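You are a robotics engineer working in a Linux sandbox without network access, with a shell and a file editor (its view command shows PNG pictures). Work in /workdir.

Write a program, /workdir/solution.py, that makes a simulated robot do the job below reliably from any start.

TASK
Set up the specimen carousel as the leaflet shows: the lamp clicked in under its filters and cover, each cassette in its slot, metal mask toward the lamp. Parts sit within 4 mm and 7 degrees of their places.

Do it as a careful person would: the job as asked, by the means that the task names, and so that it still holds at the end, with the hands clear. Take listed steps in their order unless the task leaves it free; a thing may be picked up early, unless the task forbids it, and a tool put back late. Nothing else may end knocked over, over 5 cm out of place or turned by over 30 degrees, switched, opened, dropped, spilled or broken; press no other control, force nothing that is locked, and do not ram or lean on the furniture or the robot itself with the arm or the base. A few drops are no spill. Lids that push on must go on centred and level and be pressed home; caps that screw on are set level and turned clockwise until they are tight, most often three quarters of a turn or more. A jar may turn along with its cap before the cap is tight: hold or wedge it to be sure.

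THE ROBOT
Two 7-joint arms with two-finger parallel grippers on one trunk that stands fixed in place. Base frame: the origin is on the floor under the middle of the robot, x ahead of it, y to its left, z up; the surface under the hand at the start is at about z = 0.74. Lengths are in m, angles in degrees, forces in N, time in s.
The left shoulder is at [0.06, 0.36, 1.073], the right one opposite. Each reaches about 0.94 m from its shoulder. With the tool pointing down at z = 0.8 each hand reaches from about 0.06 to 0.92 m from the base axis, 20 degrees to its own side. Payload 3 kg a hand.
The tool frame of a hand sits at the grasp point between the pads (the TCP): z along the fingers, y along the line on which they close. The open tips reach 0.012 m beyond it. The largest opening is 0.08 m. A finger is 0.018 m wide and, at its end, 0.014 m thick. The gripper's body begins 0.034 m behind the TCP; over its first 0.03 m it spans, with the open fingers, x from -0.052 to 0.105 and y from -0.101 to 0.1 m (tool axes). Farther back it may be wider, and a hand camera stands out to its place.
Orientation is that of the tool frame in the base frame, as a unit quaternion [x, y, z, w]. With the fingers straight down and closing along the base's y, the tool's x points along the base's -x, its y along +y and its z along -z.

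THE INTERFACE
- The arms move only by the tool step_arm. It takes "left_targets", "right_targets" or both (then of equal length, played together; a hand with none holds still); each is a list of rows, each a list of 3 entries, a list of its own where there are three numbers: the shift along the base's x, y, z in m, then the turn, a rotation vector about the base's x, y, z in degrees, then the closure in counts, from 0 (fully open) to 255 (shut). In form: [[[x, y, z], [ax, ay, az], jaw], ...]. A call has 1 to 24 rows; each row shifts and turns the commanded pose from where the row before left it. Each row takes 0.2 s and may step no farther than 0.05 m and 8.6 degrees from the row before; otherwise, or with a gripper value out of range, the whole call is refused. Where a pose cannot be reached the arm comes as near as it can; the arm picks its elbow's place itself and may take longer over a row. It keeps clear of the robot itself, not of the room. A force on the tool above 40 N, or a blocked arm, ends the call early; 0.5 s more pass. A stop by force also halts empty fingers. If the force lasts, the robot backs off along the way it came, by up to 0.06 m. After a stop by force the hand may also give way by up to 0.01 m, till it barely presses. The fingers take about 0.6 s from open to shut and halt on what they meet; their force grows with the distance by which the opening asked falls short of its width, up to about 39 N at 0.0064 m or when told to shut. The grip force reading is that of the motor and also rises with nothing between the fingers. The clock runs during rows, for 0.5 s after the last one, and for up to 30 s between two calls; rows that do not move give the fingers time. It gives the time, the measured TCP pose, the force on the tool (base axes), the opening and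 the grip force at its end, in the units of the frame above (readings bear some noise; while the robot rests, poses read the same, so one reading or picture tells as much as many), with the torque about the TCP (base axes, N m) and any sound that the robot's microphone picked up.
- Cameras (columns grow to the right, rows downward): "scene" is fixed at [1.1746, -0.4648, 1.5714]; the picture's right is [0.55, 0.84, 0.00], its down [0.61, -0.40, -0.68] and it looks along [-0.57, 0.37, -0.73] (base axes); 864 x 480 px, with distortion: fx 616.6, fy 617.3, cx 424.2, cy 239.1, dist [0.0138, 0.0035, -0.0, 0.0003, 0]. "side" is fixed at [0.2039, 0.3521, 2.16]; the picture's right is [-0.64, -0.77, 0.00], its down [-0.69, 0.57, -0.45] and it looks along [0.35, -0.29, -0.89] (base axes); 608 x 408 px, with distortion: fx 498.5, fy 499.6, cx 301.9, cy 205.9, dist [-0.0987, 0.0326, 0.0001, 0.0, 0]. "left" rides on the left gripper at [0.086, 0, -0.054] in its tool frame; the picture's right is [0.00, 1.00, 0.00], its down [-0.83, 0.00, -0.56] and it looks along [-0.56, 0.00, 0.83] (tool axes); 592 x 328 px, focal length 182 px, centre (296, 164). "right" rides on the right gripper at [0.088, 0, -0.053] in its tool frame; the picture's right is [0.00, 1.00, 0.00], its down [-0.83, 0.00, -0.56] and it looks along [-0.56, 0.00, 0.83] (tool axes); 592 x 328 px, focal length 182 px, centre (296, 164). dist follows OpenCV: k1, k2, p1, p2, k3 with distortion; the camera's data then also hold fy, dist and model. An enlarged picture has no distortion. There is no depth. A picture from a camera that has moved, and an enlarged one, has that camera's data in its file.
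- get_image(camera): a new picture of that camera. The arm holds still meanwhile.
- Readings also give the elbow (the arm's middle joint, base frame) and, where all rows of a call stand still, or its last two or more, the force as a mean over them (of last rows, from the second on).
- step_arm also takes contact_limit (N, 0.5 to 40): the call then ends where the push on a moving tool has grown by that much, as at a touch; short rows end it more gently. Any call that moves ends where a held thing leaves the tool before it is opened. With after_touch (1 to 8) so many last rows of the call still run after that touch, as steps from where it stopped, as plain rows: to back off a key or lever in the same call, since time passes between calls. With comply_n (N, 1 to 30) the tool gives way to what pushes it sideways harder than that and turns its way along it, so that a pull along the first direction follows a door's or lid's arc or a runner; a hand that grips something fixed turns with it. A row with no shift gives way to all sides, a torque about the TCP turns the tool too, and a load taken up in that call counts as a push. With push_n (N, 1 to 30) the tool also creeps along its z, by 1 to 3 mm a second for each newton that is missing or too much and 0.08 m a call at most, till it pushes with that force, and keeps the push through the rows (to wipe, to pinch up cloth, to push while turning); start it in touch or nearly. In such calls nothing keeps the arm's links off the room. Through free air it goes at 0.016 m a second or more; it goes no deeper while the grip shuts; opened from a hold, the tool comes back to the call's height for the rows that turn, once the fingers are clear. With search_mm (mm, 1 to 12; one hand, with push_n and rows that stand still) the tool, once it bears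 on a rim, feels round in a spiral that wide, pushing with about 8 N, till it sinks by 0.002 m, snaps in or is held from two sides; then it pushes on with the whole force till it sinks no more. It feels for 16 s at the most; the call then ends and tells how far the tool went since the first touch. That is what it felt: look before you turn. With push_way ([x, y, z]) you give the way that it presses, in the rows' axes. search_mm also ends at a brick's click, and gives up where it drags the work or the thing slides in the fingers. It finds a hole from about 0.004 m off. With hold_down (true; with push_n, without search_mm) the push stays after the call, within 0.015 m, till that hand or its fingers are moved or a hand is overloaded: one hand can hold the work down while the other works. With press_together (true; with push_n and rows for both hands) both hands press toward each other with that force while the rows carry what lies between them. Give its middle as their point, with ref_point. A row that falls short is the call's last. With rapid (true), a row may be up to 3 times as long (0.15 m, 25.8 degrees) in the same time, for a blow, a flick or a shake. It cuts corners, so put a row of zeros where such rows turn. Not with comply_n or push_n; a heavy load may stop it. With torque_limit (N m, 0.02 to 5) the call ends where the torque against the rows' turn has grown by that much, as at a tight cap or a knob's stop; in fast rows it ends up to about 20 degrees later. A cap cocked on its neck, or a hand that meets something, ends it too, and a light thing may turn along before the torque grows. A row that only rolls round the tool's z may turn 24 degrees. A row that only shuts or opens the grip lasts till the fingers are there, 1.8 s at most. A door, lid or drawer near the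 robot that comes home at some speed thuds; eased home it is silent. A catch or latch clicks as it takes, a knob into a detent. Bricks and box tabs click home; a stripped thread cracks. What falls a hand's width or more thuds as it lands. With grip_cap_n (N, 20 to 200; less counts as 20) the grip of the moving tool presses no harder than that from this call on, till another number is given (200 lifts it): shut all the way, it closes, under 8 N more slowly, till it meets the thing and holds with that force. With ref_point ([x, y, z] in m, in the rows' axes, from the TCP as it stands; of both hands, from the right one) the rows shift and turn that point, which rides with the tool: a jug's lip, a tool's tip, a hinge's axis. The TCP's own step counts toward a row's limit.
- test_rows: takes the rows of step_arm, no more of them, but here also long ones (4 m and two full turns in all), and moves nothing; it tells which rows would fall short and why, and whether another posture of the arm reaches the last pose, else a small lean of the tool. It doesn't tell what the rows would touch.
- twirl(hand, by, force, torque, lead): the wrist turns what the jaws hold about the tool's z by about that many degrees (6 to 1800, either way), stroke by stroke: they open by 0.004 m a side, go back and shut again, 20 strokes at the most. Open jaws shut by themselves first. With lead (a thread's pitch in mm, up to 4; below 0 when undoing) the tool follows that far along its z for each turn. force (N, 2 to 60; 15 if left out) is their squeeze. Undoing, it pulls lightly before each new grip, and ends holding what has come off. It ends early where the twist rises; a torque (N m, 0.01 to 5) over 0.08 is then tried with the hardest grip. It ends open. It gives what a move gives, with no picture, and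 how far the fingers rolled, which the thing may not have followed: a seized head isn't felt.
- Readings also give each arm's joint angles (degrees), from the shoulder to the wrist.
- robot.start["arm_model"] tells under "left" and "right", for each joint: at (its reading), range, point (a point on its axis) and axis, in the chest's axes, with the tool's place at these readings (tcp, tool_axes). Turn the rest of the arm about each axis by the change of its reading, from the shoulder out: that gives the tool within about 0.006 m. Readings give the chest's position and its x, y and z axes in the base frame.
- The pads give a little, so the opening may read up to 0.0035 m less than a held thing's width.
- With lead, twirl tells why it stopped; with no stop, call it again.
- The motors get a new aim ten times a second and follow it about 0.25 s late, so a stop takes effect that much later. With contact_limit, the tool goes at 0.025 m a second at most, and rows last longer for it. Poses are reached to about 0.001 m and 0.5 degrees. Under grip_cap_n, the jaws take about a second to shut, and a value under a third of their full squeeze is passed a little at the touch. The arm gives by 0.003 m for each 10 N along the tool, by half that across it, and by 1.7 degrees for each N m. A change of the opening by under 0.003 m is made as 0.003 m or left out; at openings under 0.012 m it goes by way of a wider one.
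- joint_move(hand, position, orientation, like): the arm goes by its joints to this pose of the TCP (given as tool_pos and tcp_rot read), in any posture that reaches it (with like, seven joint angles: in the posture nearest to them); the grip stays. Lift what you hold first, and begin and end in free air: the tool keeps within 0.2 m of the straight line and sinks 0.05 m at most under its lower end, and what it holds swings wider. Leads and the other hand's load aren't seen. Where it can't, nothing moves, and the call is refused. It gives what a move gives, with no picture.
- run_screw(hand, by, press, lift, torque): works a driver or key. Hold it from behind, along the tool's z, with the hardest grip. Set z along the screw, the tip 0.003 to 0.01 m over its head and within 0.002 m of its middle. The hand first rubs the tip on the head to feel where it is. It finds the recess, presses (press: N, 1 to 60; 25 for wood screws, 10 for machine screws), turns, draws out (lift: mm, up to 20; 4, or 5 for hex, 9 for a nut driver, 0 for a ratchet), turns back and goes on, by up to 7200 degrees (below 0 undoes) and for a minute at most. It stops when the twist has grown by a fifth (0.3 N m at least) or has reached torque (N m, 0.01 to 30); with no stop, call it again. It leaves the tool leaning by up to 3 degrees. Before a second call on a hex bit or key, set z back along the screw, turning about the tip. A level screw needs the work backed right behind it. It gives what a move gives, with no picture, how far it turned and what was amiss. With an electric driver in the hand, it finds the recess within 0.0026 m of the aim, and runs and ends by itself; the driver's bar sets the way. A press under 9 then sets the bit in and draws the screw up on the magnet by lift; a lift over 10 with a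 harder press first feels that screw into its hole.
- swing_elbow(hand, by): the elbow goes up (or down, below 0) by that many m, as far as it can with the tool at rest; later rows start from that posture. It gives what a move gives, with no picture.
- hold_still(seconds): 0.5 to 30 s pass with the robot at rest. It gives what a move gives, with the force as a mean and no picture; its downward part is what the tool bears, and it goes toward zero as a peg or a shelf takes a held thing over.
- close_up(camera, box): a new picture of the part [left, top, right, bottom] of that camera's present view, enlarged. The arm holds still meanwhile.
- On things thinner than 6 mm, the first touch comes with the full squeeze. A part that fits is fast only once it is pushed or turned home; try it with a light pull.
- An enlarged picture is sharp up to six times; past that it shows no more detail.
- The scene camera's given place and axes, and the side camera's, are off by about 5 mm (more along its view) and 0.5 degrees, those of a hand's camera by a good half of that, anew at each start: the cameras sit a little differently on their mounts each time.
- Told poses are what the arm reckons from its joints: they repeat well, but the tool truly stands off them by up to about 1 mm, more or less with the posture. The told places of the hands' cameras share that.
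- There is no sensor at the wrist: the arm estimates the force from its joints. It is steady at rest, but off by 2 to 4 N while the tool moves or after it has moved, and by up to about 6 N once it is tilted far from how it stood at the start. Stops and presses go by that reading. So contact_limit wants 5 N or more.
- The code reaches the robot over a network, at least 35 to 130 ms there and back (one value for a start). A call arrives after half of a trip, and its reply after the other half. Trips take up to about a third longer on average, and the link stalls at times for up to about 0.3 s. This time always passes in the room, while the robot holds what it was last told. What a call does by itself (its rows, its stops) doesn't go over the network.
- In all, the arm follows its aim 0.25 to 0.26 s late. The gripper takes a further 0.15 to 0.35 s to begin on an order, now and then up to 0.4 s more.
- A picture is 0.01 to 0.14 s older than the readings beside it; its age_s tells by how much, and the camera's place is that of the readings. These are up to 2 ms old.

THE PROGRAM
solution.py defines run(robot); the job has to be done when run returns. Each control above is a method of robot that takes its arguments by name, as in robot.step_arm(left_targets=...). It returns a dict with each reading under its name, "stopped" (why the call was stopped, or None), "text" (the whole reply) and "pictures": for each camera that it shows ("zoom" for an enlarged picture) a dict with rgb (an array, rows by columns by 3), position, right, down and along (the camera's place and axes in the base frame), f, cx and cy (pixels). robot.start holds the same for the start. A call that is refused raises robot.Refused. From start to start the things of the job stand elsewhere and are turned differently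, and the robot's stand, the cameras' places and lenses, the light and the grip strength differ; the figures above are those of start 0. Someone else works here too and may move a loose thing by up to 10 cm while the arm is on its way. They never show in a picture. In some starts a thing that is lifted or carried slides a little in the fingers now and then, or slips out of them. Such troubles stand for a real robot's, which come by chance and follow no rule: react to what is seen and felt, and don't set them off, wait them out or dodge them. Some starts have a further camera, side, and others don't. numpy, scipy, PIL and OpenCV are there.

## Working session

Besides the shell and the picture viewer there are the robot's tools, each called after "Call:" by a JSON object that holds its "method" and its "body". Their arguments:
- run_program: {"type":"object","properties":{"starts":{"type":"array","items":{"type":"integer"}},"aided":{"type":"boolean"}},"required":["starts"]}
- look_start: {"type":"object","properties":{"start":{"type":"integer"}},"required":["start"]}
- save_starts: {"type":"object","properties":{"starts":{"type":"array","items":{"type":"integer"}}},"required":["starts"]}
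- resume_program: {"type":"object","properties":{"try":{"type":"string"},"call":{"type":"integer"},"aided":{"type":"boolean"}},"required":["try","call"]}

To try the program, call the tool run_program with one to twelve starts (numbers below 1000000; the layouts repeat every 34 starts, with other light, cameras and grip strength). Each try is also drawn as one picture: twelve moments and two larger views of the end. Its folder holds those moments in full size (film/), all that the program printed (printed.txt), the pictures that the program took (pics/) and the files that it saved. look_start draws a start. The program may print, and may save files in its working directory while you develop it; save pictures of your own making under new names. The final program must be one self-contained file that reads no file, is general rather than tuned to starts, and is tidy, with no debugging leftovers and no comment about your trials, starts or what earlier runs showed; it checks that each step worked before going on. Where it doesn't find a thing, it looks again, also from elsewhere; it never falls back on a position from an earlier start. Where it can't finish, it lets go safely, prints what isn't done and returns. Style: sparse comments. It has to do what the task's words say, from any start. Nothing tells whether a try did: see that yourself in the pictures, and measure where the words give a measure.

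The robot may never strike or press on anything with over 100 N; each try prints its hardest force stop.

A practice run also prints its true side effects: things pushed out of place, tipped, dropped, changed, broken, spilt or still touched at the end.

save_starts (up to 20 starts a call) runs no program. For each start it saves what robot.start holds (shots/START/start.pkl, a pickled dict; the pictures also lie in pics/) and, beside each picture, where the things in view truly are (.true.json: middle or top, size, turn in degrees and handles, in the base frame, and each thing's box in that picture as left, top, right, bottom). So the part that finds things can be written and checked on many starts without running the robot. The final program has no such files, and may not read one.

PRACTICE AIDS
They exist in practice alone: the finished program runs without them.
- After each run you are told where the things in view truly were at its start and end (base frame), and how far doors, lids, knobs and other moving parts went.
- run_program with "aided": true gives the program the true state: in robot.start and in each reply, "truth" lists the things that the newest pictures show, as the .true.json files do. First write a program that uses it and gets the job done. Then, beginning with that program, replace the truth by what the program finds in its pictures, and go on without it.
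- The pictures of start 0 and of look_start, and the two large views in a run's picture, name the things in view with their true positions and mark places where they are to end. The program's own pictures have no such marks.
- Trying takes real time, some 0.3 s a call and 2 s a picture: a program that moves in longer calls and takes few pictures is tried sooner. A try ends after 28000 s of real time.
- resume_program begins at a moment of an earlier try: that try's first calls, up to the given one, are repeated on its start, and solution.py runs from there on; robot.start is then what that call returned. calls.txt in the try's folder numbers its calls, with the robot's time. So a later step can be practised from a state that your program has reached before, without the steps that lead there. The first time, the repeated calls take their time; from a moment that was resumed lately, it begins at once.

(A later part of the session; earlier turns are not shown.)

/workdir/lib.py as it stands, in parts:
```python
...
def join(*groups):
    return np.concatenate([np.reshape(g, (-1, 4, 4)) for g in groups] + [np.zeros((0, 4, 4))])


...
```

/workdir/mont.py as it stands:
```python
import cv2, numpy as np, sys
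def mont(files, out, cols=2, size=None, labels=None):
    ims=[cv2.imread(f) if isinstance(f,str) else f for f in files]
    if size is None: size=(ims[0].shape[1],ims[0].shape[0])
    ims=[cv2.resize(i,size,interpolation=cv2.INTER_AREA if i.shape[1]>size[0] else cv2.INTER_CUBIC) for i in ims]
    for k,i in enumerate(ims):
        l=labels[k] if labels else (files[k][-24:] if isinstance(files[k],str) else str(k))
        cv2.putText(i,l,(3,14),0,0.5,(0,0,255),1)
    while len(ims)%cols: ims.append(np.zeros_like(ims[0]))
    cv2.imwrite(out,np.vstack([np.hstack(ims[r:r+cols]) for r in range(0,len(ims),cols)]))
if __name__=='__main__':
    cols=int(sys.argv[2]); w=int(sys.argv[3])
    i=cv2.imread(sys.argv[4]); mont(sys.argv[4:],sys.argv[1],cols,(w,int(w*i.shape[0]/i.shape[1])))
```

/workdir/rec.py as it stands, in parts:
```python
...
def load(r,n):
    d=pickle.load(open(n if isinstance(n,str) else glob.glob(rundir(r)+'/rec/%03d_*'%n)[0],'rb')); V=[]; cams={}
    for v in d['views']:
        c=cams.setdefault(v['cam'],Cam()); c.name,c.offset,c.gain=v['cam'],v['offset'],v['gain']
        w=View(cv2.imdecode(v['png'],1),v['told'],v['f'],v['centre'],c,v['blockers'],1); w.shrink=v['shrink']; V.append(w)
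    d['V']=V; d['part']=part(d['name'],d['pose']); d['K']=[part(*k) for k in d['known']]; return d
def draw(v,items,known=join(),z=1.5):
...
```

```bash
cd /workdir && sed -n 301,600p src/g_job.py; cat dev.py
```

```text
    def pick(self, part, ends, waiting):
        """Picks a part up, having put aside what is in the way; gives the arm that holds it."""
        views, doubted = [], []
        for _ in range(20):
            blocker = self.blocker(part, ends, waiting)
            if blocker:
                self.move(blocker, waiting + [part])
                views = []
                continue
            plan = self.plan_pick(part, ends, self.obstacles(part))
            if not plan:
                part.sure = False
                raise Trouble(f"no hand gets at the {part.name}")
            _, arm, grip, room, postures = plan
            gap, tilt = apart(backed(part.pose @ grip["tool"]), arm.tool)
            arm.set_jaws(grip["width"] + 2 * room)
            if views and views[-1].camera is arm.camera and gap < 0.03 and tilt < 20:
                break
            self.go(arm, *postures)
            wide = self.look(arm, part.middle + CUBE * (0.11, 0.11, 0.01))
            views = [self.look(arm, apply(part.pose, part.shape.corners), part.middle + CUBE * 0.03)]
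            self.sight(part, views)
            neighbours = [other for other in self.loose(part) + [self.rack] if other.sure
                          and size((other.middle - part.middle)[:2]) < 0.06 + other.shape.radius]
            for other in neighbours:
                self.recheck(other, [wide])
            if not all(other.sure or other in doubted for other in neighbours):
                doubted += neighbours
                self.take_stock(self.ring(arm, part.middle, 0.38))
                views = []
        else:
            raise Trouble(f"the {part.name} doesn't come free")
        self.close_on(arm, part, grip, views)
        return arm

    def close_on(self, arm, part, grip, views):
        if differ(backed(part.pose @ grip["tool"]), arm.tool, 4 * MM, 3):
            arm.line(backed(part.pose @ grip["tool"]))
        arm.line(backed(part.pose @ grip["tool"], 0.03), touch=10, must=True)
        before = part.pose
        self.sight(part, views[-1:] + [self.look(arm, apply(part.pose, part.shape.corners))])
        if part.off(before, 6 * MM, 8):
            raise Trouble(f"the {part.name} has shifted")
        tool = part.pose @ grip["tool"]
        arm.line(backed(tool, 0.024))
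        if arm.line(tool, step=0.004, touch=7)["stopped"]:
            arm.line(backed(arm.tool, 0.7 * MM))
        if (tool - arm.tool)[:3, 3] @ tool[:3, 2] > grip["spare"] + 0.5 * MM or not arm.grasp(grip["width"]):
            part.misses.append(tool)
            part.sure = len(part.misses) % 3 > 0
            raise Trouble(f"the fingers missed the {part.name}")
        arm.hold(part)
        if not part.stands:
            rise, slide = way_out(arm, join(self.obstacles(), self.cloth))
            if slide.any():
                arm.shift(rise, step=0.005)
                arm.shift(slide, step=0.005, touch=10)
        arm.shift(0.025 * (part.pose[:3, 2] if part.stands else Z), step=0.006)
        arm.shift(0.045 * Z, step=0.015)
        self.sight_load(arm)

    # ------------------------------------------------------------ passing on and putting down

    def hand_over(self, giver, takes):
        """Passes the held part to the other hand; whether there was a way."""
        plan = meeting(giver, takes, self.airspace())
        if not plan:
            return False
        (grip, gives, gets), part, taker = plan, giver.held, giver.other
        self.go(giver, *gives[::-1], room=0.03)
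        taker.set_jaws(grip["width"] + 16 * MM)
        self.go(taker, *gets)
        for distance in (BACK, 0.03):
            tool = part.pose @ grip["tool"]
            if distance < BACK:
                taker.line(backed(tool, distance))
            corners = apply(part.pose, part.shape.corners)
            self.confirm_load(giver, self.look(taker, corners), self.look(giver, corners))
            if differ(tool, part.pose @ grip["tool"], 0.012, 12):
                raise Trouble(f"the {part.name} has shifted in the {giver.name} hand")
        tool = part.pose @ grip["tool"]
        taker.line(backed(tool, 0.016))
        taker.line(tool, step=0.004, touch=7)
        if apart(tool, taker.tool)[0] > 3 * MM or not taker.grasp(grip["width"]):
            taker.release(8 * MM)
            taker.line(backed(taker.tool))
            raise Trouble(f"the {taker.name} hand missed the {part.name}")
        giver.release(6 * MM)
        part.pose = taker.tool @ inverse(grip["tool"])
        taker.hold(part)
        giver.line(backed(giver.tool), step=0.02)
        corners = apply(part.pose, part.shape.corners)
        self.sight_load(taker, self.look(taker, corners), self.look(giver, corners))
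        return True

    def free_spots(self):
        """Bare places on the table, those in both arms' reach first."""
        spots = GRID[11:56:3, 20:-20:3].reshape(-1, 3)
        taken = np.vstack([self.clutter] + [part.middle for part in self.loose()])
        spots = spots[size(spots[:, None, :2] - taken[:, :2]).min(1) > 0.075]
        room = clearance(pose(spots)[:, None] @ drum(75, (2, 150)), self.obstacles()[1:], 0.05)
        order = np.argsort(size((spots - (0.42, 0, TABLE)) * (1.3, 1, 0)) - 2 * room)
        return spots[order][room[order] > 0][:60]

    def put_down(self, arm):
        """Puts the held part on a free place; whether there was one."""
        plan = resting_track(arm, self.free_spots(), join(self.obstacles(), self.seats(self.parts)))
        if not plan:
            return False
        (tool, postures), part, grip = plan, arm.held, arm.grip
        self.go(arm, *postures)
        if part.sure and self.sight_load(arm) and not differ(grip, arm.grip, 5 * MM, 6):
            arm.line(raised(tool, 0.02))
        arm.line(raised(tool, -0.008), step=0.004, touch=6)
        arm.release()
        part.place(part.pose)
        arm.line(backed(arm.tool, 0.02), step=0.01)
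        arm.shift(0.06 * Z)
        self.sight(part, [self.look(arm, apply(part.pose, part.shape.corners))])
        return True

    # ------------------------------------------------------------ seating

    def line_up(self, arm, turned):
        """The tool's pose that puts the held part on its seat, from one picture of both."""
        part = arm.held
        place = self.carousel.pose @ part.seat
        view = self.look(arm, apply(part.pose, part.shape.corners), apply(place, CUBE * (0.03, 0.03, 0)),
                         self.carousel.middle + CUBE * (0.04, 0.04, 0))
        self.confirm_load(arm, view)
        goal = self.sight_carousel(arm, view) @ part.seat @ turned @ inverse(arm.grip)
        if size((goal - arm.tool)[:2, 3]) > 0.02 or apart(goal, arm.tool)[1] > 8:
            raise Trouble(f"the {part.name} has shifted in the hand")
        return goal

    def seat(self, arm):
        """Sets the held part in its place; whether the arm reaches it with this grip."""
        part = arm.held
        (turned,), (postures,), (cost,) = seat_tracks(arm, part, inverse(arm.grip)[None],
                                                      self.carousel.pose @ part.seat, self.obstacles())
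        if not np.isfinite(cost):
            return False
        self.go(arm, *postures)
        goal = self.line_up(arm, turned)
        hover = (arm.tool - goal)[2, 3]
        arm.line(raised(goal, hover))
        try:
            arm.line(raised(goal, part.mouth + 7 * MM), step=0.005, touch=9)
            for height in (5, 4):
                goal = self.line_up(arm, turned)
                arm.line(raised(goal, part.mouth + height * MM), touch=9)
            self.press_home(arm, goal)
        except Trouble:
            if arm.held:
                arm.shift(Z * (hover - (arm.tool - goal)[2, 3]), step=0.01)
            raise
        arm.release()
        arm.line(backed(arm.tool, 0.02), step=0.007)
        arm.shift(0.04 * Z)
        self.inspect(arm, part)
        return True

    def press_home(self, arm, goal):
        part = arm.held

        def to_go():
            return (arm.tool - goal)[2, 3]

        reply = arm.line(raised(goal, -(3 + 0.3 * part.push) * MM), step=0.003, touch=part.push)
        if to_go() > 0.4 * part.mouth:
            part.misses.append(goal)
            if len(part.misses) % 2:
                raise Trouble(f"the {part.name} didn't go in")
            reply = arm.pause(4, push_n=part.push + 3, search_mm=4, push_way=[0, 0, -1])
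            arm.check(reply)
        latches = part is self.tower[0]
        if to_go() > (1.5 * MM if latches and "heard" not in reply["text"] else 0.4 * part.mouth):
            raise Trouble(f"the {part.name} didn't go home")

    def inspect(self, arm, part):
        """Checks that a part stands in its place."""
        place = self.carousel.pose @ part.seat
        view = self.look(arm, apply(place, part.shape.corners), self.carousel.middle + CUBE * (0.05, 0.05, 0))
        part.place(place)
        part.place(self.sight_carousel(arm, view) @ part.seat)
        fit = Finder(part.looks, [view], self.known(part)).near(part.pose)
        part.place(fit.pose)
        part.sure = fit.quality > 0.2 and self.settle(part)
        if not part.sure:
            self.look_for(part)
            if not self.settle(part):
                raise Trouble(f"the {part.name} doesn't sit right")

    def settle(self, part):
        """Counts a part as seated if it was seen in its place."""
        place = self.carousel.pose @ part.seat
        part.seated = not part.off(place, 3.5 * MM, 6)
        if part.seated:
            part.place(place)
        return part.seated

    # ------------------------------------------------------------ the whole

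    def move(self, part, waiting=()):
        """Brings a part to its seat, or aside if other parts are waiting for it to be out of their way."""
        if not self.carousel.sure:
            self.look_for(self.carousel)
        laying = self.laying_grips(part)
        ends = {arm: laying if waiting else self.seating_grips(arm, part) for arm in self.arms}
        if not any(arm.held is part for arm in self.arms):
            if not part.sure:
                self.look_for(part)
            self.pick(part, ends, list(waiting))
        for _ in range(4):
            arm, = [arm for arm in self.arms if arm.held is part]
            if not waiting and self.seat(arm):
                return
            if not waiting and self.hand_over(arm, ends[arm.other]):
                continue
            if self.put_down(arm):
                return
            if not self.hand_over(arm, laying):
                break
        raise Trouble(f"no way on with the {part.name}")

    def let_go(self, keep=None):
        """Puts down what the hands hold."""
        for arm in self.arms:
            if arm.held and not (arm.held is keep and keep.sure):
                self.move(arm.held, [self.carousel])

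    def seats(self, parts):
        return join(*[self.carousel.pose @ part.seat @ part.shape.boxes for part in parts])

    def make_room(self):
        """Puts aside the parts that would be hard to get at by their turn, when the carousel has filled."""
        for part in self.loose():
            if part.sure and size(part.middle - self.carousel.middle) < 0.23:
                bare = self.obstacles(*self.loose())
                now, then = [approachable(part, fixed, self.cloth)[0]["cost"].min(initial=20)
                             for fixed in (bare, join(bare, self.seats(self.parts[:self.parts.index(part)])))]
                if then > max(now + 1, 3):
                    self.move(part, [self.carousel])

    def install(self, part):
        for arm in self.arms:
            arm.chain.shunned.clear()
        for attempt in range(TRIES):
            if part.seated:
                return
            try:
                self.let_go(keep=part)
                if attempt < 3 and not any(arm.held for arm in self.arms):
                    self.make_room()
                self.move(part)
            except Trouble as trouble:
                print(trouble)
                self.withdraw()

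    def work(self):
        self.begin()
        for _ in range(2):
            for part in self.parts:
                below = self.tower[:self.tower.index(part)] if part in self.tower else []
                if self.carousel.pose is not None and all(other.seated for other in below):
                    self.install(part)

    def set_free(self, arm):
        """Empties a hand, if need be by lowering its load right where it is, and takes it out of the way."""
        if arm.held:
            arm.shift(Z * (TABLE - arm.tool[2, 3]), step=0.005, touch=6)
            arm.release()
            arm.line(backed(arm.tool), touch=15)
        self.park(arm)

    def finish(self):
        for step in (self.let_go, self.let_go, *[lambda arm=arm: self.set_free(arm) for arm in self.arms]):
            try:
                step()
            except Trouble as trouble:
                print(trouble)
                self.withdraw()
        missing = [part.name for part in self.parts if not part.seated]
        print("Not done: " + ", ".join(missing) if missing else "The carousel is set up.")


def run(robot):
    job = Job(robot)
    try:
        job.work()
    except Trouble as trouble:
        print(trouble)
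    job.finish()
# dev wrapper: logs and saves views; the program itself never sees the truth
import sys,os,time,pickle,functools,traceback
os.environ.setdefault('OMP_NUM_THREADS','1'); os.environ.setdefault('OPENBLAS_NUM_THREADS','1')
sys.path.insert(0,'/workdir')
import lib
from lib import *
np.set_printoptions(precision=1,suppress=True,linewidth=200)
class S: t=0; truth=[]; job=None; n=0; fit=None; depth=0; f=None
def log(*a): print('%6.1f'%S.t,*a,file=S.f,flush=True)
class Spy:
    def __init__(s,r): s.r=r; s.start=r.start; s.Refused=r.Refused; s.calls=0
    def __getattr__(s,k):
        def f(**a):
            try: r=getattr(s.r,k)(**a)
            except s.Refused as e:
                log('   REFUSED',k,str(e)[:50],a.get('hand'),np.array(a.get('position',0))*100,np.array(a.get('like',0)),'from',[np.degrees(x.q) for x in S.job.arms]); raise
            s.calls+=1; S.t=r.get('time',S.t); S.calls=s.calls
            if r.get('truth'): S.truth=r['truth']
            heard=[l for l in r['text'].split('\n') if 'heard' in l or 'search' in l]
            if r['stopped'] or heard: log('   #%d'%s.calls,k,(r['stopped'] or '')[:90],heard,[np.array(r.get(n+'_ft_force',0)) for n in('left','right') if n+'_targets' in a])
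            return r
        return f
def err(part,P):
    key={'lamp':'xenon','cover':'cover','narrow filter':'narrow','wide filter':'wide'}.get(part.name,part.name.split()[-1])
    m=apply(P,part.shape.middle); c=[t for t in S.truth if key in t['name']]
    if not c: return ''
    t=min(c,key=lambda t:size(m-t['centre'])); s='err %s tilt %.1f/%d'%((m-t['centre'])*1e3,angle(P[:3,2],Z),t['tilt'])
    if key=='cassette': s+=' yaw %.1f'%((azimuth(P[:3,1])-t['yaw']+90)%180-90)
    return s
def save(tag,part,views,known,start):
    S.n+=1
    pickle.dump(dict(tag=tag,name=part.name,pose=part.pose,start=start,known=[(k.name,k.pose) for k in known],truth=S.truth,tools={a.name:a.tool for a in S.job.arms},
      views=[dict(png=cv2.imencode('.png',v.rgb)[1],told=v.told,f=v.f,centre=v.centre,cam=v.camera.name,offset=v.camera.offset,gain=v.camera.gain,blockers=v.blockers,shrink=v.shrink) for v in views]),open('rec/%03d_%s_%s.pkl'%(S.n,tag,part.name.split()[0]),'wb'))
    return S.n
b0=Finder.best
def best(s,*a,**k):
    r=b0(s,*a,**k); S.fit=r; S.views=s.views; return r
Finder.best=best
def fq(): return 's%.2f q%.2f n%d'%(S.fit.score,S.fit.quality,S.fit.count) if S.fit else 'none'
def wrap(name,after):
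    f0=getattr(Job,name)
    def f(j,*a,**k):
        part=next((x for x in a if isinstance(x,Part)),None) or next((x.held for x in a if isinstance(x,Arm)),None); start=part.pose if part else None; r=None
        try: r=f0(j,*a,**k); return r
        finally:
            try: after(j,part,start,a,r)
            except Exception: log(traceback.format_exc(limit=-1))
    setattr(Job,name,f)
def seen(tag):
    def after(j,part,start,a,r):
        if part.pose is None: return
        d=apart(start,part.pose,part.shape.middle)
        if tag=='recheck' and d[0]<0.003 and part.sure: return
        n=save(tag,part,S.views,j.known(part),start)
        log(' ',n,tag,part.name.split()[0],fq(),'moved %.1f %.1f'%(d[0]*1e3,d[1]),err(part,part.pose),'' if part.sure else 'UNSURE')
    return after
for n in('sight','sight_load','inspect','recheck'): wrap(n,seen(n))
def stock(j,*a):
    log('stock',' | '.join('%s %s'%(p.name.split()[0],'?' if not p.sure else '') for p in j.parts+[j.rack,j.leaflet,j.carousel] if not p.sure),'cloth',len(j.cloth))
    if j.surveys==1:
        s=int(os.getcwd().split('start')[-1]); pickle.dump(({p.name:p.pose for p in j.parts+[j.rack,j.leaflet,j.carousel]},j.cloth,j.clutter),open('/workdir/data/%d.world'%(s%34),'wb'))
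        log('cams',[(untwist(x.camera.offset)*([1e3]*3+[57]*3),x.camera.gain*100) for x in j.arms])
    save('stock',j.carousel,a[2][0],j.known(),None)
wrap('take_stock',stock)
def lined(j,part,start,a,r):
    if r is not None: log('    line_up',(r-a[0].tool)[:3,3]*1e3,'%.1f deg'%apart(r,a[0].tool)[1],'carousel',fq(),(S.fit.pose[2,3]-TABLE).round(4))
wrap('line_up',lined)
wrap('press_home',lambda j,p,s,a,r:log('    pressed, to go',(a[0].tool-a[1])[:3,3]*1e3))
wrap('hand_over',lambda j,p,s,a,r:log('  hand_over',r))
wrap('put_down',lambda j,p,s,a,r:log('  put_down',r))
c0=Job.close_on
def close_on(j,arm,part,grip,views):
    G=grip['tool']; log('  close_on #%d'%S.calls,arm.name,part.name,'cost %.1f w %.0f open %.0f'%(grip['cost'],grip['width']*1e3,arm.opening*1e3),'tip',apply(G,TIP*Z)*1e3,'z',G[:3,2]*10); return c0(j,arm,part,grip,views)
Job.close_on=close_on
m0=Job.move
def move(j,part,waiting=()):
    log('MOVE #%d'%S.calls,part.name,[w.name for w in waiting])
    st=dict(things={p.name:(p.pose,p.sure,p.seated,p.last_seen,p.misses,p.ghosts) for p in j.things},cloth=j.cloth,clutter=j.clutter,surveys=j.surveys,
        arms=[(a.jaw,a.shut,a.held and a.held.name,a.grip,a.width,a.camera.offset,a.camera.gain) for a in j.arms])
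    if not os.path.exists('rec/state%d'%S.calls): pickle.dump(st,open('rec/state%d'%S.calls,'wb'))
    return m0(j,part,waiting)
Job.move=move
def restore(j,st):
    for p in j.things: p.pose,p.sure,p.seated,p.last_seen,p.misses,p.ghosts=st['things'][p.name]
    j.cloth,j.clutter,j.surveys=st['cloth'],st['clutter'],st['surveys']
    for a,x in zip(j.arms,st['arms']):
        a.jaw,a.shut,h,a.grip,a.width,a.camera.offset,a.camera.gain=x; a.held=next((p for p in j.parts if p.name==h),None)
g0=Arm.grasp
def grasp(a,w): r=g0(a,w); log('    grasp',a.name,'%.1f/%.1f'%(a.opening*1e3,w*1e3),r); return r
Arm.grasp=grasp
w0=lib.way_out
def way_out(a,f):
    r=w0(a,f)
    if r[1].any(): log('    way_out',r[0]*1e3,r[1]*1e3)
    return r
lib.way_out=way_out
class Enough(Exception): pass
def say(*a):
    log('!!',*a); S.troubles.append('%.0f %s'%(S.t,str(a[0])[4:52]))
    if S.cap and (len(S.troubles)>=S.cap or S.t>S.t0+1500): S.cap=0; raise Enough
lib.print=say
def verdict(robot):
    T={}
    for c in('scene','side'):
        try: robot.get_image(camera=c)
        except robot.Refused: continue
        if len(S.truth)>len(T): T=S.truth
    if not T: return ''
    c=[t for t in T if 'carousel' in t['name']][0]; C=np.array(c['centre']); cas=[t for t in T if 'cassette' in t['name']]; o=[]; worst=[0,0]
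    rows=[(col,C+SLOT_RADIUS*MM*heading(c['yaw']-70+40*k)-1.5*MM*heading(c['yaw']-90)+61*MM*Z,c['yaw']-160+40*k,cas[k:k+1] if len(cas)==9 else cas) for k,col in enumerate(RING)]
    rows+=[(n,C-1.5*MM*heading(c['yaw']-90)+z*MM*Z,None,[t for t in T if n in t['name']]) for n,z in(('xenon',61),('narrow',60.5),('wide',61.5),('cover',124))]
    for n,p,yaw,cand in rows:
        if not cand: o.append(n+' unseen'); continue
        t=min(cand,key=lambda t:size(p-t['centre'])); e=size(p-t['centre'])*1e3; a=max(t.get('tilt',0),0 if yaw is None else abs((t['yaw']-yaw+180)%360-180))
        if e>3 or a>4.5: o.append('%s %.1fmm %ddeg'%(n,e,a))
    return 'OFF: '+', '.join(o) if o else 'ALL IN PLACE'
def run(robot,upto=None,state=None,cap=9):
    os.makedirs('rec',exist_ok=True); S.f=open('log.txt','w'); S.calls=0; t0=time.time(); robot=Spy(robot); S.troubles=[]; S.cap=cap; S.t0=S.t=robot.start.get('time',0)
    if state:
        import re; first=pickle.load(open('/workdir/runs/%s/rec/start'%state[0],'rb')); robot.start={**first,**{k:v for k,v in robot.start.items() if k not in('pictures','arm_model')}}
    pickle.dump({k:v for k,v in robot.start.items()},open('rec/start','wb'))
    j=S.job=Job(robot)
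    if state: restore(j,pickle.load(open('/workdir/runs/%s/rec/state%d'%state,'rb'))); j.begin=lambda:None
    if upto:
        i0=Job.install
        Job.install=lambda j,p:i0(j,p) if j.parts.index(p) in upto else None
    try: j.work()
    except (Trouble,Enough) as t: log('STOP',repr(t))
    except Exception: log(traceback.format_exc()); print('CRASH',traceback.format_exc(limit=-1)[-200:])
    S.cap=0; j.finish(); v=verdict(robot); log(v)
    print('sim %.0f real %.0f cpu %.0f troubles %d'%(S.t,time.time()-t0,time.process_time(),len(S.troubles)-1),v[:150])
```

```bash
cd /workdir && awk '$1>555 && $1<625' runs/015_start2/log.txt | cut -c1-200; echo; awk '$1>585 && $1<665' runs/015_start10/log.txt | cut -c1-200; cat rec.py
```

```text
 556.2   84 sight_load purple s0.62 q0.55 n172 moved 0.2 0.3 err [-0.1  0.7  0.4] tilt 0.1/0 yaw -0.2 
 556.2     line_up [  0.4   0.8 -21.3] 0.5 deg carousel s0.24 q0.62 n216 0.0002
 559.9    #452 step_arm stopped in row 9 (right hand): the force on the tool changed by as much as was asked; the  [] [array([ 0.4,  0.8, -0.1])]
 559.9     pressed, to go [ 0.   0.1 -0.4]
 563.6   85 inspect purple s0.61 q0.47 n166 moved 0.5 0.1 err [-1.  -0.4  0. ] tilt 0.0/0 yaw -0.7 
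 563.6 MOVE #456 yellow cassette []
 572.1   86 sight yellow s0.61 q0.55 n161 moved 0.2 1.3 err [0.8 1.4 0.6] tilt 88.0/88 yaw -0.0 
 572.1   close_on #461 left yellow cassette cost 2.1 w 31 open 43 tip [3.5 0.  8. ] z [10.  0. -0.]
 575.7   87 sight yellow s0.71 q0.58 n318 moved 0.2 0.3 err [0.7 1.3 0.6] tilt 87.8/88 yaw -0.1 
 579.8     grasp left 30.1/31.0 True
 579.8     way_out [ 0.  0. 20.] [-18.1 -46.6   0. ]
 587.4   88 sight_load yellow s0.58 q0.51 n145 moved 0.8 1.3 err [0.2 0.8 0.3] tilt 87.8/88 yaw 0.3 
 597.8   89 sight_load yellow s0.66 q0.52 n333 moved 1.3 1.2 err [-0.   1.2  0.2] tilt 44.8/45 yaw -0.1 
 599.2   90 sight_load yellow s0.68 q0.55 n333 moved 0.3 0.2 err [0.  1.2 0.3] tilt 44.7/45 yaw 0.1 
 603.5     grasp right 28.7/25.6 False
 606.1   hand_over None
 606.1 !! the right hand missed the yellow cassette
 606.1 MOVE #484 yellow cassette []
 612.6   91 sight_load yellow s0.67 q0.52 n333 moved 0.5 0.5 err [-0.7  1.2 -0. ] tilt 44.9/45 yaw -0.5 
 614.1   92 sight_load yellow s0.68 q0.53 n332 moved 1.0 0.3 err [-0.4  0.9  0.1] tilt 44.8/45 yaw -0.4 
 618.5     grasp right 28.9/25.6 False
 620.9   hand_over None
 620.9 !! the right hand missed the yellow cassette
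 620.9 MOVE #497 yellow cassette []

 586.2   82 sight purple s0.88 q0.69 n372 moved 0.2 0.6 err [ 0.4 -0.2  0.5] tilt 96.7/96 yaw -0.1 
 590.6     grasp left 37.4/37.5 True
 593.7   83 sight_load purple s0.56 q0.44 n185 moved 1.4 1.0 err [ 0.   0.2 -0.2] tilt 96.6/96 yaw 0.4 
 602.0   84 sight_load purple s0.47 q0.38 n367 moved 1.8 0.4 err [0.7 0.5 1.5] tilt 60.3/60 yaw -0.0 
 603.5   85 sight_load purple s0.46 q0.39 n359 moved 1.2 0.3 err [0.9 1.4 1.3] tilt 60.3/60 yaw -0.2 
 607.5     grasp right 36.8/25.6 False
 610.0   hand_over None
 610.0 !! the right hand missed the purple cassette
 610.0 MOVE #477 purple cassette []
 617.6   86 sight_load purple s0.48 q0.39 n360 moved 1.2 0.2 err [1.  1.4 1.1] tilt 60.3/60 yaw -0.2 
 619.1   87 sight_load purple s0.46 q0.39 n360 moved 1.3 0.1 err [0.9 2.4 1.2] tilt 60.3/60 yaw -0.2 
 623.0     grasp right 36.8/25.6 False
 625.5   hand_over None
 625.5 !! the right hand missed the purple cassette
 625.5 MOVE #490 purple cassette []
 633.1   88 sight_load purple s0.46 q0.38 n360 moved 1.0 0.1 err [1.1 1.7 1.3] tilt 60.3/60 yaw -0.2 
 634.7   89 sight_load purple s0.47 q0.40 n359 moved 1.0 0.1 err [0.8 2.5 1.1] tilt 60.3/60 yaw -0.2 
 638.8     grasp right 36.8/25.6 False
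 641.3   hand_over None
 641.3 !! the right hand missed the purple cassette
 641.3 MOVE #503 purple cassette []
 649.1   90 sight_load purple s0.46 q0.38 n362 moved 1.3 0.2 err [1.  1.4 1.3] tilt 60.4/60 yaw -0.2 
 650.8   91 sight_load purple s0.46 q0.40 n365 moved 1.1 0.1 err [1.  2.2 0.9] tilt 60.3/60 yaw -0.2 
 655.0     grasp right 25.4/25.6 True
 657.5   92 sight_load purple s0.67 q0.43 n357 moved 0.9 0.2 err [0.8 1.7 0.7] tilt 60.4/60 yaw -0.2 
 657.5   hand_over True
 660.6    REFUSED joint_move it found no way there; nothing moved right [ 72.   -0.5 122.7] [  30.8   27.5   -0.1   62.7  -10.7   72.6 -147.7] from [array([-25.3, -42.2,   0.1, 143.7,   0.1,  78.2, -6
import sys,glob,pickle
from lib import *
from mont import mont
np.set_printoptions(precision=2,suppress=True,linewidth=170)
SHAPES={'carousel':carousel_shape,'leaflet':leaflet_shape,'rack':rack_shape,'lamp':lamp_shape,'cover':cover_shape,'narrow filter':lambda:filter_shape('amber',16.4,95),'wide filter':lambda:filter_shape('sky',25.5,113)}
_c={}
def part(name,P):
    if name not in _c: _c[name]=SHAPES[name]() if name in SHAPES else cassette_shape(name.split()[0])
    p=Part(name,_c[name])
    if P is not None: p.place(P); p.pose=P
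    return p
class Cam: pass
def rundir(r): return (glob.glob('/workdir/runs/%s'%r) or sorted(glob.glob('/workdir/runs/%s*'%r)))[-1]
def load(r,n):
    d=pickle.load(open(n if isinstance(n,str) else glob.glob(rundir(r)+'/rec/%03d_*'%n)[0],'rb')); V=[]; cams={}
    for v in d['views']:
        c=cams.setdefault(v['cam'],Cam()); c.name,c.offset,c.gain=v['cam'],v['offset'],v['gain']
        w=View(cv2.imdecode(v['png'],1),v['told'],v['f'],v['centre'],c,v['blockers'],1); w.shrink=v['shrink']; V.append(w)
    d['V']=V; d['part']=part(d['name'],d['pose']); d['K']=[part(*k) for k in d['known']]; return d
def draw(v,items,known=join(),z=1.5):
    im=cv2.resize(np.clip(v.rgb*v.camera.gain,0,255).astype(np.uint8)[...,::-1],None,fx=z,fy=z,interpolation=cv2.INTER_CUBIC)
    for sh,P in items:
        p,n,pa=outline(sh,P,v,known)
        if not len(p): continue
        m,g,gr=edges_near(v,p,n,pa,0.001)
        for u,gg,mm in zip(v.project(p),g,m):
            c=tuple(np.int32(np.round((u+0.5)*z-0.5)).tolist()); cv2.circle(im,c,1,(0,255,0) if gg>0.3 and abs(mm)<0.0007 else (0,0,255),-1)
    return im
if __name__=='__main__':
    ims=[];lab=[]
    for a in sys.argv[2:]:
        d=load(sys.argv[1],int(a))
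        for v in d['V']:
            items=[(d['part'].shape,d['pose'])]+[(k.shape,k.pose) for k in d['K'] if d['tag']=='stock' or k.name=='carousel']
            ims.append(draw(v,items,join() if d['tag']=='stock' else join(*[k.boxes for k in d['K'] if k.name!='carousel']),1 if d['tag']=='stock' else 1.2)); lab.append(a+' '+d['tag']+' '+v.camera.name)
    if d['tag']=='stock': mont(ims[:8],'v/a.png',2,(880,320),lab[:8])
    else: mont(ims,'v/a.png',2 if len(ims)<5 else 3,(710,394) if len(ims)<5 else (532,295),lab)
```

```bash
cd /workdir && python3 rec.py 015_start2 86 88 90
```

```text
(no output)
```

View /workdir/v/a.png

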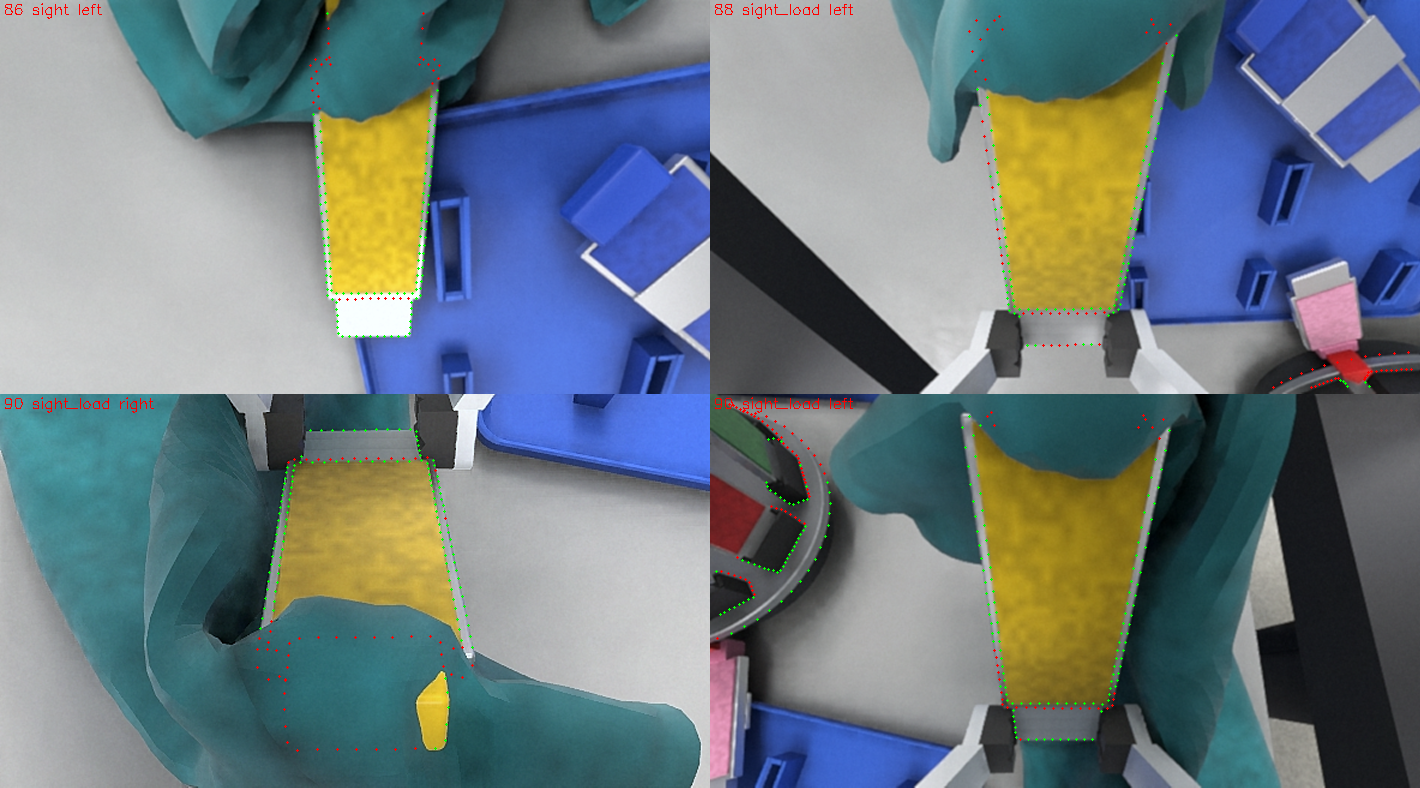

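```bash
cd /workdir && python3 - <<'E'
import json,glob,numpy as np
for n in range(34):
    T={}
    for f in glob.glob(f'shots/{n}/pics/*.true.json'):
        d=json.load(open(f)); d=d if isinstance(d,list) else d.get('things',d)
        for t in d:
            T[(t['name'],tuple(np.round(t.get('centre',t.get('top',[0])),3)))]=t
    others=[t for t in T.values() if not any(k in t['name'] for k in('cassette','xenon','filter','cover','carousel','leaflet','rack'))]
    print(n,[(t['name'],np.round(t.get('centre',t.get('top')),2).tolist(),np.round(t.get('size',0),2).tolist()) for t in others])
E
```

```text
0 [('parts tray', [0.64, 0.2, 0.75], [0.22, 0.26, 0.02])]
1 [('parts tray', [0.66, -0.2, 0.75], [0.22, 0.26, 0.02])]
2 [('parts tray', [0.62, 0.16, 0.75], [0.24, 0.26, 0.02])]
3 [('parts tray', [0.71, 0.23, 0.75], [0.22, 0.26, 0.02]), ('teal t-shirt', [0.78, -0.55, 0.77], 0)]
4 [('parts tray', [0.66, 0.21, 0.75], [0.24, 0.26, 0.02])]
5 [('parts tray', [0.68, 0.25, 0.75], [0.22, 0.26, 0.02]), ('parts tray', [0.68, -0.26, 0.75], [0.24, 0.26, 0.02])]
6 [('parts tray', [0.64, -0.16, 0.75], [0.24, 0.26, 0.02]), ('parts tray', [0.64, 0.36, 0.75], [0.22, 0.26, 0.02])]
7 [('teal t-shirt', [0.68, -0.4, 0.77], 0), ('parts tray', [0.64, -0.16, 0.75], [0.24, 0.26, 0.02])]
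8 [('parts tray', [0.69, 0.2, 0.75], [0.22, 0.26, 0.02]), ('parts tray', [0.68, -0.31, 0.75], [0.24, 0.26, 0.02])]
9 [('parts tray', [0.63, 0.2, 0.75], [0.22, 0.26, 0.02])]
10 [('parts tray', [0.74, 0.25, 0.75], [0.22, 0.26, 0.02]), ('parts tray', [0.74, -0.26, 0.75], [0.24, 0.26, 0.02])]
11 [('parts tray', [0.64, -0.31, 0.75], [0.24, 0.26, 0.02]), ('teal t-shirt', [0.68, -0.55, 0.77], 0)]
12 [('parts tray', [0.68, 0.4, 0.75], [0.22, 0.26, 0.02]), ('parts tray', [0.68, -0.16, 0.75], [0.24, 0.26, 0.02])]
13 [('parts tray', [0.67, 0.3, 0.75], [0.22, 0.26, 0.02]), ('teal t-shirt', [0.73, -0.45, 0.77], 0)]
14 [('teal t-shirt', [0.78, -0.5, 0.77], 0), ('parts tray', [0.74, -0.26, 0.75], [0.24, 0.26, 0.02])]
15 [('parts tray', [0.64, 0.25, 0.75], [0.22, 0.26, 0.02]), ('teal t-shirt', [0.68, -0.5, 0.77], 0)]
16 [('parts tray', [0.63, -0.2, 0.75], [0.24, 0.26, 0.02]), ('teal t-shirt', [0.68, -0.45, 0.77], 0)]
17 [('parts tray', [0.68, -0.16, 0.75], [0.24, 0.26, 0.02]), ('parts tray', [0.69, 0.33, 0.75], [0.22, 0.26, 0.02])]
18 [('parts tray', [0.62, 0.4, 0.75], [0.22, 0.26, 0.02]), ('parts tray', [0.64, -0.11, 0.75], [0.24, 0.26, 0.02])]
19 [('parts tray', [0.64, -0.26, 0.75], [0.24, 0.26, 0.02]), ('parts tray', [0.64, 0.25, 0.75], [0.22, 0.26, 0.02])]
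20 [('parts tray', [0.64, 0.35, 0.75], [0.22, 0.26, 0.02]), ('parts tray', [0.64, -0.16, 0.75], [0.24, 0.26, 0.02])]
21 [('parts tray', [0.64, -0.26, 0.75], [0.24, 0.26, 0.02]), ('parts tray', [0.62, 0.26, 0.75], [0.22, 0.26, 0.02])]
22 [('parts tray', [0.62, 0.3, 0.75], [0.22, 0.26, 0.02])]
23 [('parts tray', [0.62, 0.3, 0.75], [0.22, 0.26, 0.02]), ('parts tray', [0.64, -0.21, 0.75], [0.24, 0.26, 0.02])]
24 [('parts tray', [0.64, 0.25, 0.75], [0.22, 0.26, 0.02]), ('parts tray', [0.64, -0.26, 0.75], [0.24, 0.26, 0.02])]
25 [('parts tray', [0.64, 0.35, 0.75], [0.22, 0.26, 0.02]), ('parts tray', [0.64, -0.16, 0.75], [0.24, 0.26, 0.02])]
26 [('teal t-shirt', [0.68, -0.35, 0.77], 0), ('parts tray', [0.64, 0.4, 0.75], [0.22, 0.26, 0.02])]
27 [('teal t-shirt', [0.73, -0.35, 0.77], 0), ('parts tray', [0.68, -0.11, 0.75], [0.24, 0.26, 0.02])]
28 [('parts tray', [0.74, 0.25, 0.75], [0.22, 0.26, 0.02]), ('parts tray', [0.74, -0.26, 0.75], [0.24, 0.26, 0.02])]
29 [('parts tray', [0.68, 0.3, 0.75], [0.22, 0.26, 0.02]), ('parts tray', [0.68, -0.21, 0.75], [0.24, 0.26, 0.02])]
30 [('parts tray', [0.62, -0.36, 0.75], [0.22, 0.26, 0.02]), ('teal t-shirt', [0.57, 0.4, 0.77], 0)]
31 [('parts tray', [0.68, -0.16, 0.75], [0.24, 0.26, 0.02]), ('teal t-shirt', [0.73, -0.4, 0.77], 0)]
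32 [('parts tray', [0.6, -0.36, 0.75], [0.22, 0.26, 0.02])]
33 [('teal t-shirt', [0.68, -0.45, 0.77], 0), ('parts tray', [0.64, -0.21, 0.75], [0.24, 0.26, 0.02])]
```

```bash
cd /workdir && awk '$1>630 && $1<690' runs/015_start7/log.txt | cut -c1-170; echo; awk '$1>715 && $1<765' runs/015_start8/log.txt | cut -c1-170
```

```text
 631.7    #570 step_arm stopped in row 7 (right hand): the force on the tool changed by as much as was asked; the  [] [array([-2.8, -0.7,  1.7])]
 634.9   101 sight blue s0.77 q0.64 n187 moved 1.3 1.6 err [ 1.   0.4 -0. ] tilt 88.8/89 yaw -0.1 
 634.9   put_down True
 640.5   102 sight yellow s0.69 q0.70 n171 moved 2.0 178.4 err [ 0.7 -0.7  0.7] tilt 88.7/89 yaw -0.1 
 640.5   close_on #580 right yellow cassette cost 0.5 w 38 open 50 tip [ 6.8  0.  51.8] z [9.7 0.  2.6]
 645.1   103 sight yellow s0.79 q0.72 n352 moved 0.2 0.7 err [ 0.5 -0.5  0.6] tilt 88.4/89 yaw -0.1 
 649.2     grasp right 37.5/37.5 True
 649.2     way_out [0. 0. 8.] [-0.2 12.   0. ]
 654.2   104 sight_load yellow s0.71 q0.65 n180 moved 0.9 0.9 err [ 0.4 -0.2  0.4] tilt 89.3/89 yaw -0.4 
 664.0   105 sight_load yellow s0.66 q0.51 n357 moved 1.2 0.3 err [-0.6  1.   0.5] tilt 48.1/48 yaw 0.1 
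 665.4   106 sight_load yellow s0.65 q0.53 n360 moved 0.6 0.1 err [-0.   0.6  0.3] tilt 48.0/48 yaw 0.1 
 669.1     grasp left 25.5/25.6 True
 671.6   107 sight_load yellow s0.77 q0.68 n343 moved 0.8 0.2 err [-0.8  0.6 -0.1] tilt 47.9/48 yaw 0.2 
 671.6   hand_over True
 681.6   108 sight_load yellow s0.49 q0.28 n168 moved 1.3 0.5 err [-0.4  0.4  0.2] tilt 0.3/0 yaw -0.4 
 681.6 !! the carousel isn't where it was
 685.1 MOVE #619 yellow cassette []
 686.5 !! no clear way for the right arm
 688.0 !! no clear way for the right arm
 689.3 !! no clear way for the right arm
 689.3   109 recheck teal s0.02 q0.00 n0 moved 0.0 0.0 err [-2.4  1.3  0.9] tilt 97.0/95 yaw 2.7 UNSURE
 689.3   110 recheck pink s0.02 q0.00 n0 moved 0.0 0.0 err [-0.5  0.1  0.1] tilt 88.4/88 yaw 0.5 UNSURE
 689.3   111 recheck blue s0.02 q0.00 n0 moved 0.0 0.0 err [ 1.   0.4 -0. ] tilt 88.8/89 yaw -0.1 UNSURE
 689.3   112 recheck rack s0.02 q0.00 n0 moved 0.0 0.0  UNSURE
 689.3 stock teal ? | pink ? | blue ? | rack ? | carousel ? cloth 19

 715.4    #595 step_arm stopped in row 7 (right hand): the force on the tool changed by as much as was asked; the  [] [array([-1.9,  0.3, -0.9])]
 719.8   115 sight blue s0.74 q0.59 n187 moved 0.8 1.0 err [ 0.1 -0.2  0.3] tilt 89.0/89 yaw -0.2 
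 719.8   put_down True
 727.4   116 sight yellow s0.76 q0.77 n187 moved 0.9 179.2 err [-0.2 -0.1  0.5] tilt 85.2/86 yaw -0.1 
 734.5   117 sight yellow s0.76 q0.78 n171 moved 0.6 0.6 err [-0.5  0.4  0.3] tilt 85.7/86 yaw 0.0 
 734.5   close_on #607 right yellow cassette cost 3.9 w 38 open 50 tip [ 3.4  0.  85.1] z [ 9.7  0.  -2.6]
 739.2   118 sight yellow s0.87 q0.79 n351 moved 0.2 0.2 err [-0.3  0.4  0.2] tilt 85.8/86 yaw -0.0 
 743.5     grasp right 37.3/37.5 True
 746.5   119 sight_load yellow s0.74 q0.66 n179 moved 0.2 1.2 err [ 0.3 -0.2  0.4] tilt 86.0/86 yaw -0.3 
 746.5    REFUSED joint_move it found no way there; nothing moved right [ 71.1 -12.3 104.2] [  -0.6   55.4    7.5   54.3   58.2  110.8 -118.1] from [array([-25.2, -42. , 
 761.3   120 sight_load yellow s0.43 q0.39 n179 moved 1.7 0.6 err [0.1 0.5 0.5] tilt 0.2/0 yaw -0.1 
 761.3 !! the carousel isn't where it was
 764.9 MOVE #628 yellow cassette []
```

```bash
cd /workdir && python3 - <<'E'
from rec import *
ims=[];lab=[]
for r,n in(('015_start7',102),('015_start7',104),('015_start7',108),('015_start8',120)):
    d=load(r,n); v=d['V'][0]
    ims.append(draw(v,[(d['part'].shape,d['pose'])]+[(k.shape,k.pose) for k in d['K'] if k.name=='carousel'],join(),1.2)); lab.append(r+' %d'%n)
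mont(ims,'v/a.png',2,(710,394),lab)
E
```

```text
(no output)
```

View /workdir/v/a.png

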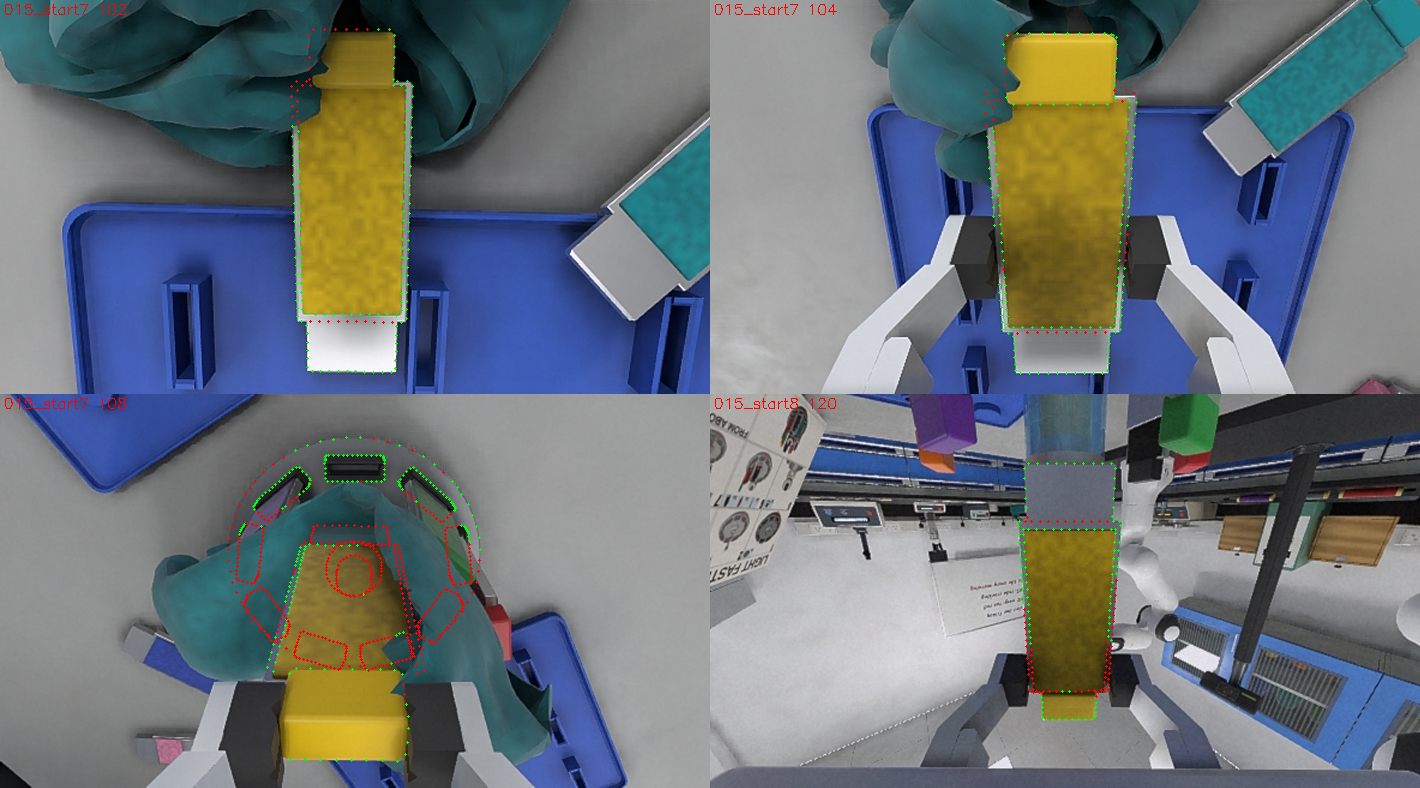

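```bash
cd /workdir && cat mont.py && python3 - <<'E'
import json,glob,numpy as np,cv2
from mont import mont
ims=[];lab=[]
for n in range(34):
    f=glob.glob(f'shots/{n}/pics/*scene.true.json')[0]
    d=json.load(open(f)); d=d if isinstance(d,list) else d.get('things',d)
    c=json.load(open(f.replace('.true',''))); im=cv2.imread(f.replace('.true.json','.png'))
    cas=np.array([t['centre'] for t in d if 'cassette' in t['name']])
    s=1 if np.median(cas[:,1])>0 else -1
    k=np.argsort(-s*cas[:,1])[0]; p=cas[k]+[0,s*0.05,0]
    l=np.array([c['right'],c['down'],c['along']])@(p-c['position']); u=(np.array([c['cx'],c['cy']])+c['f']*l[:2]/l[2]).astype(int)
    im=cv2.copyMakeBorder(im,200,200,200,200,0); r=int(c['f']/l[2]*0.16)
    ims.append(cv2.resize(im[u[1]+200-r:u[1]+200+r,u[0]+200-r:u[0]+200+r],(220,220),interpolation=cv2.INTER_CUBIC)); lab.append(str(n))
mont(ims,'v/a.png',7,(220,220),lab)
E
```

```text
import cv2, numpy as np, sys
def mont(files, out, cols=2, size=None, labels=None):
    ims=[cv2.imread(f) if isinstance(f,str) else f for f in files]
    if size is None: size=(ims[0].shape[1],ims[0].shape[0])
    ims=[cv2.resize(i,size,interpolation=cv2.INTER_AREA if i.shape[1]>size[0] else cv2.INTER_CUBIC) for i in ims]
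    for k,i in enumerate(ims):
        l=labels[k] if labels else (files[k][-24:] if isinstance(files[k],str) else str(k))
        cv2.putText(i,l,(3,14),0,0.5,(0,0,255),1)
    while len(ims)%cols: ims.append(np.zeros_like(ims[0]))
    cv2.imwrite(out,np.vstack([np.hstack(ims[r:r+cols]) for r in range(0,len(ims),cols)]))
if __name__=='__main__':
    cols=int(sys.argv[2]); w=int(sys.argv[3])
    i=cv2.imread(sys.argv[4]); mont(sys.argv[4:],sys.argv[1],cols,(w,int(w*i.shape[0]/i.shape[1])))
```

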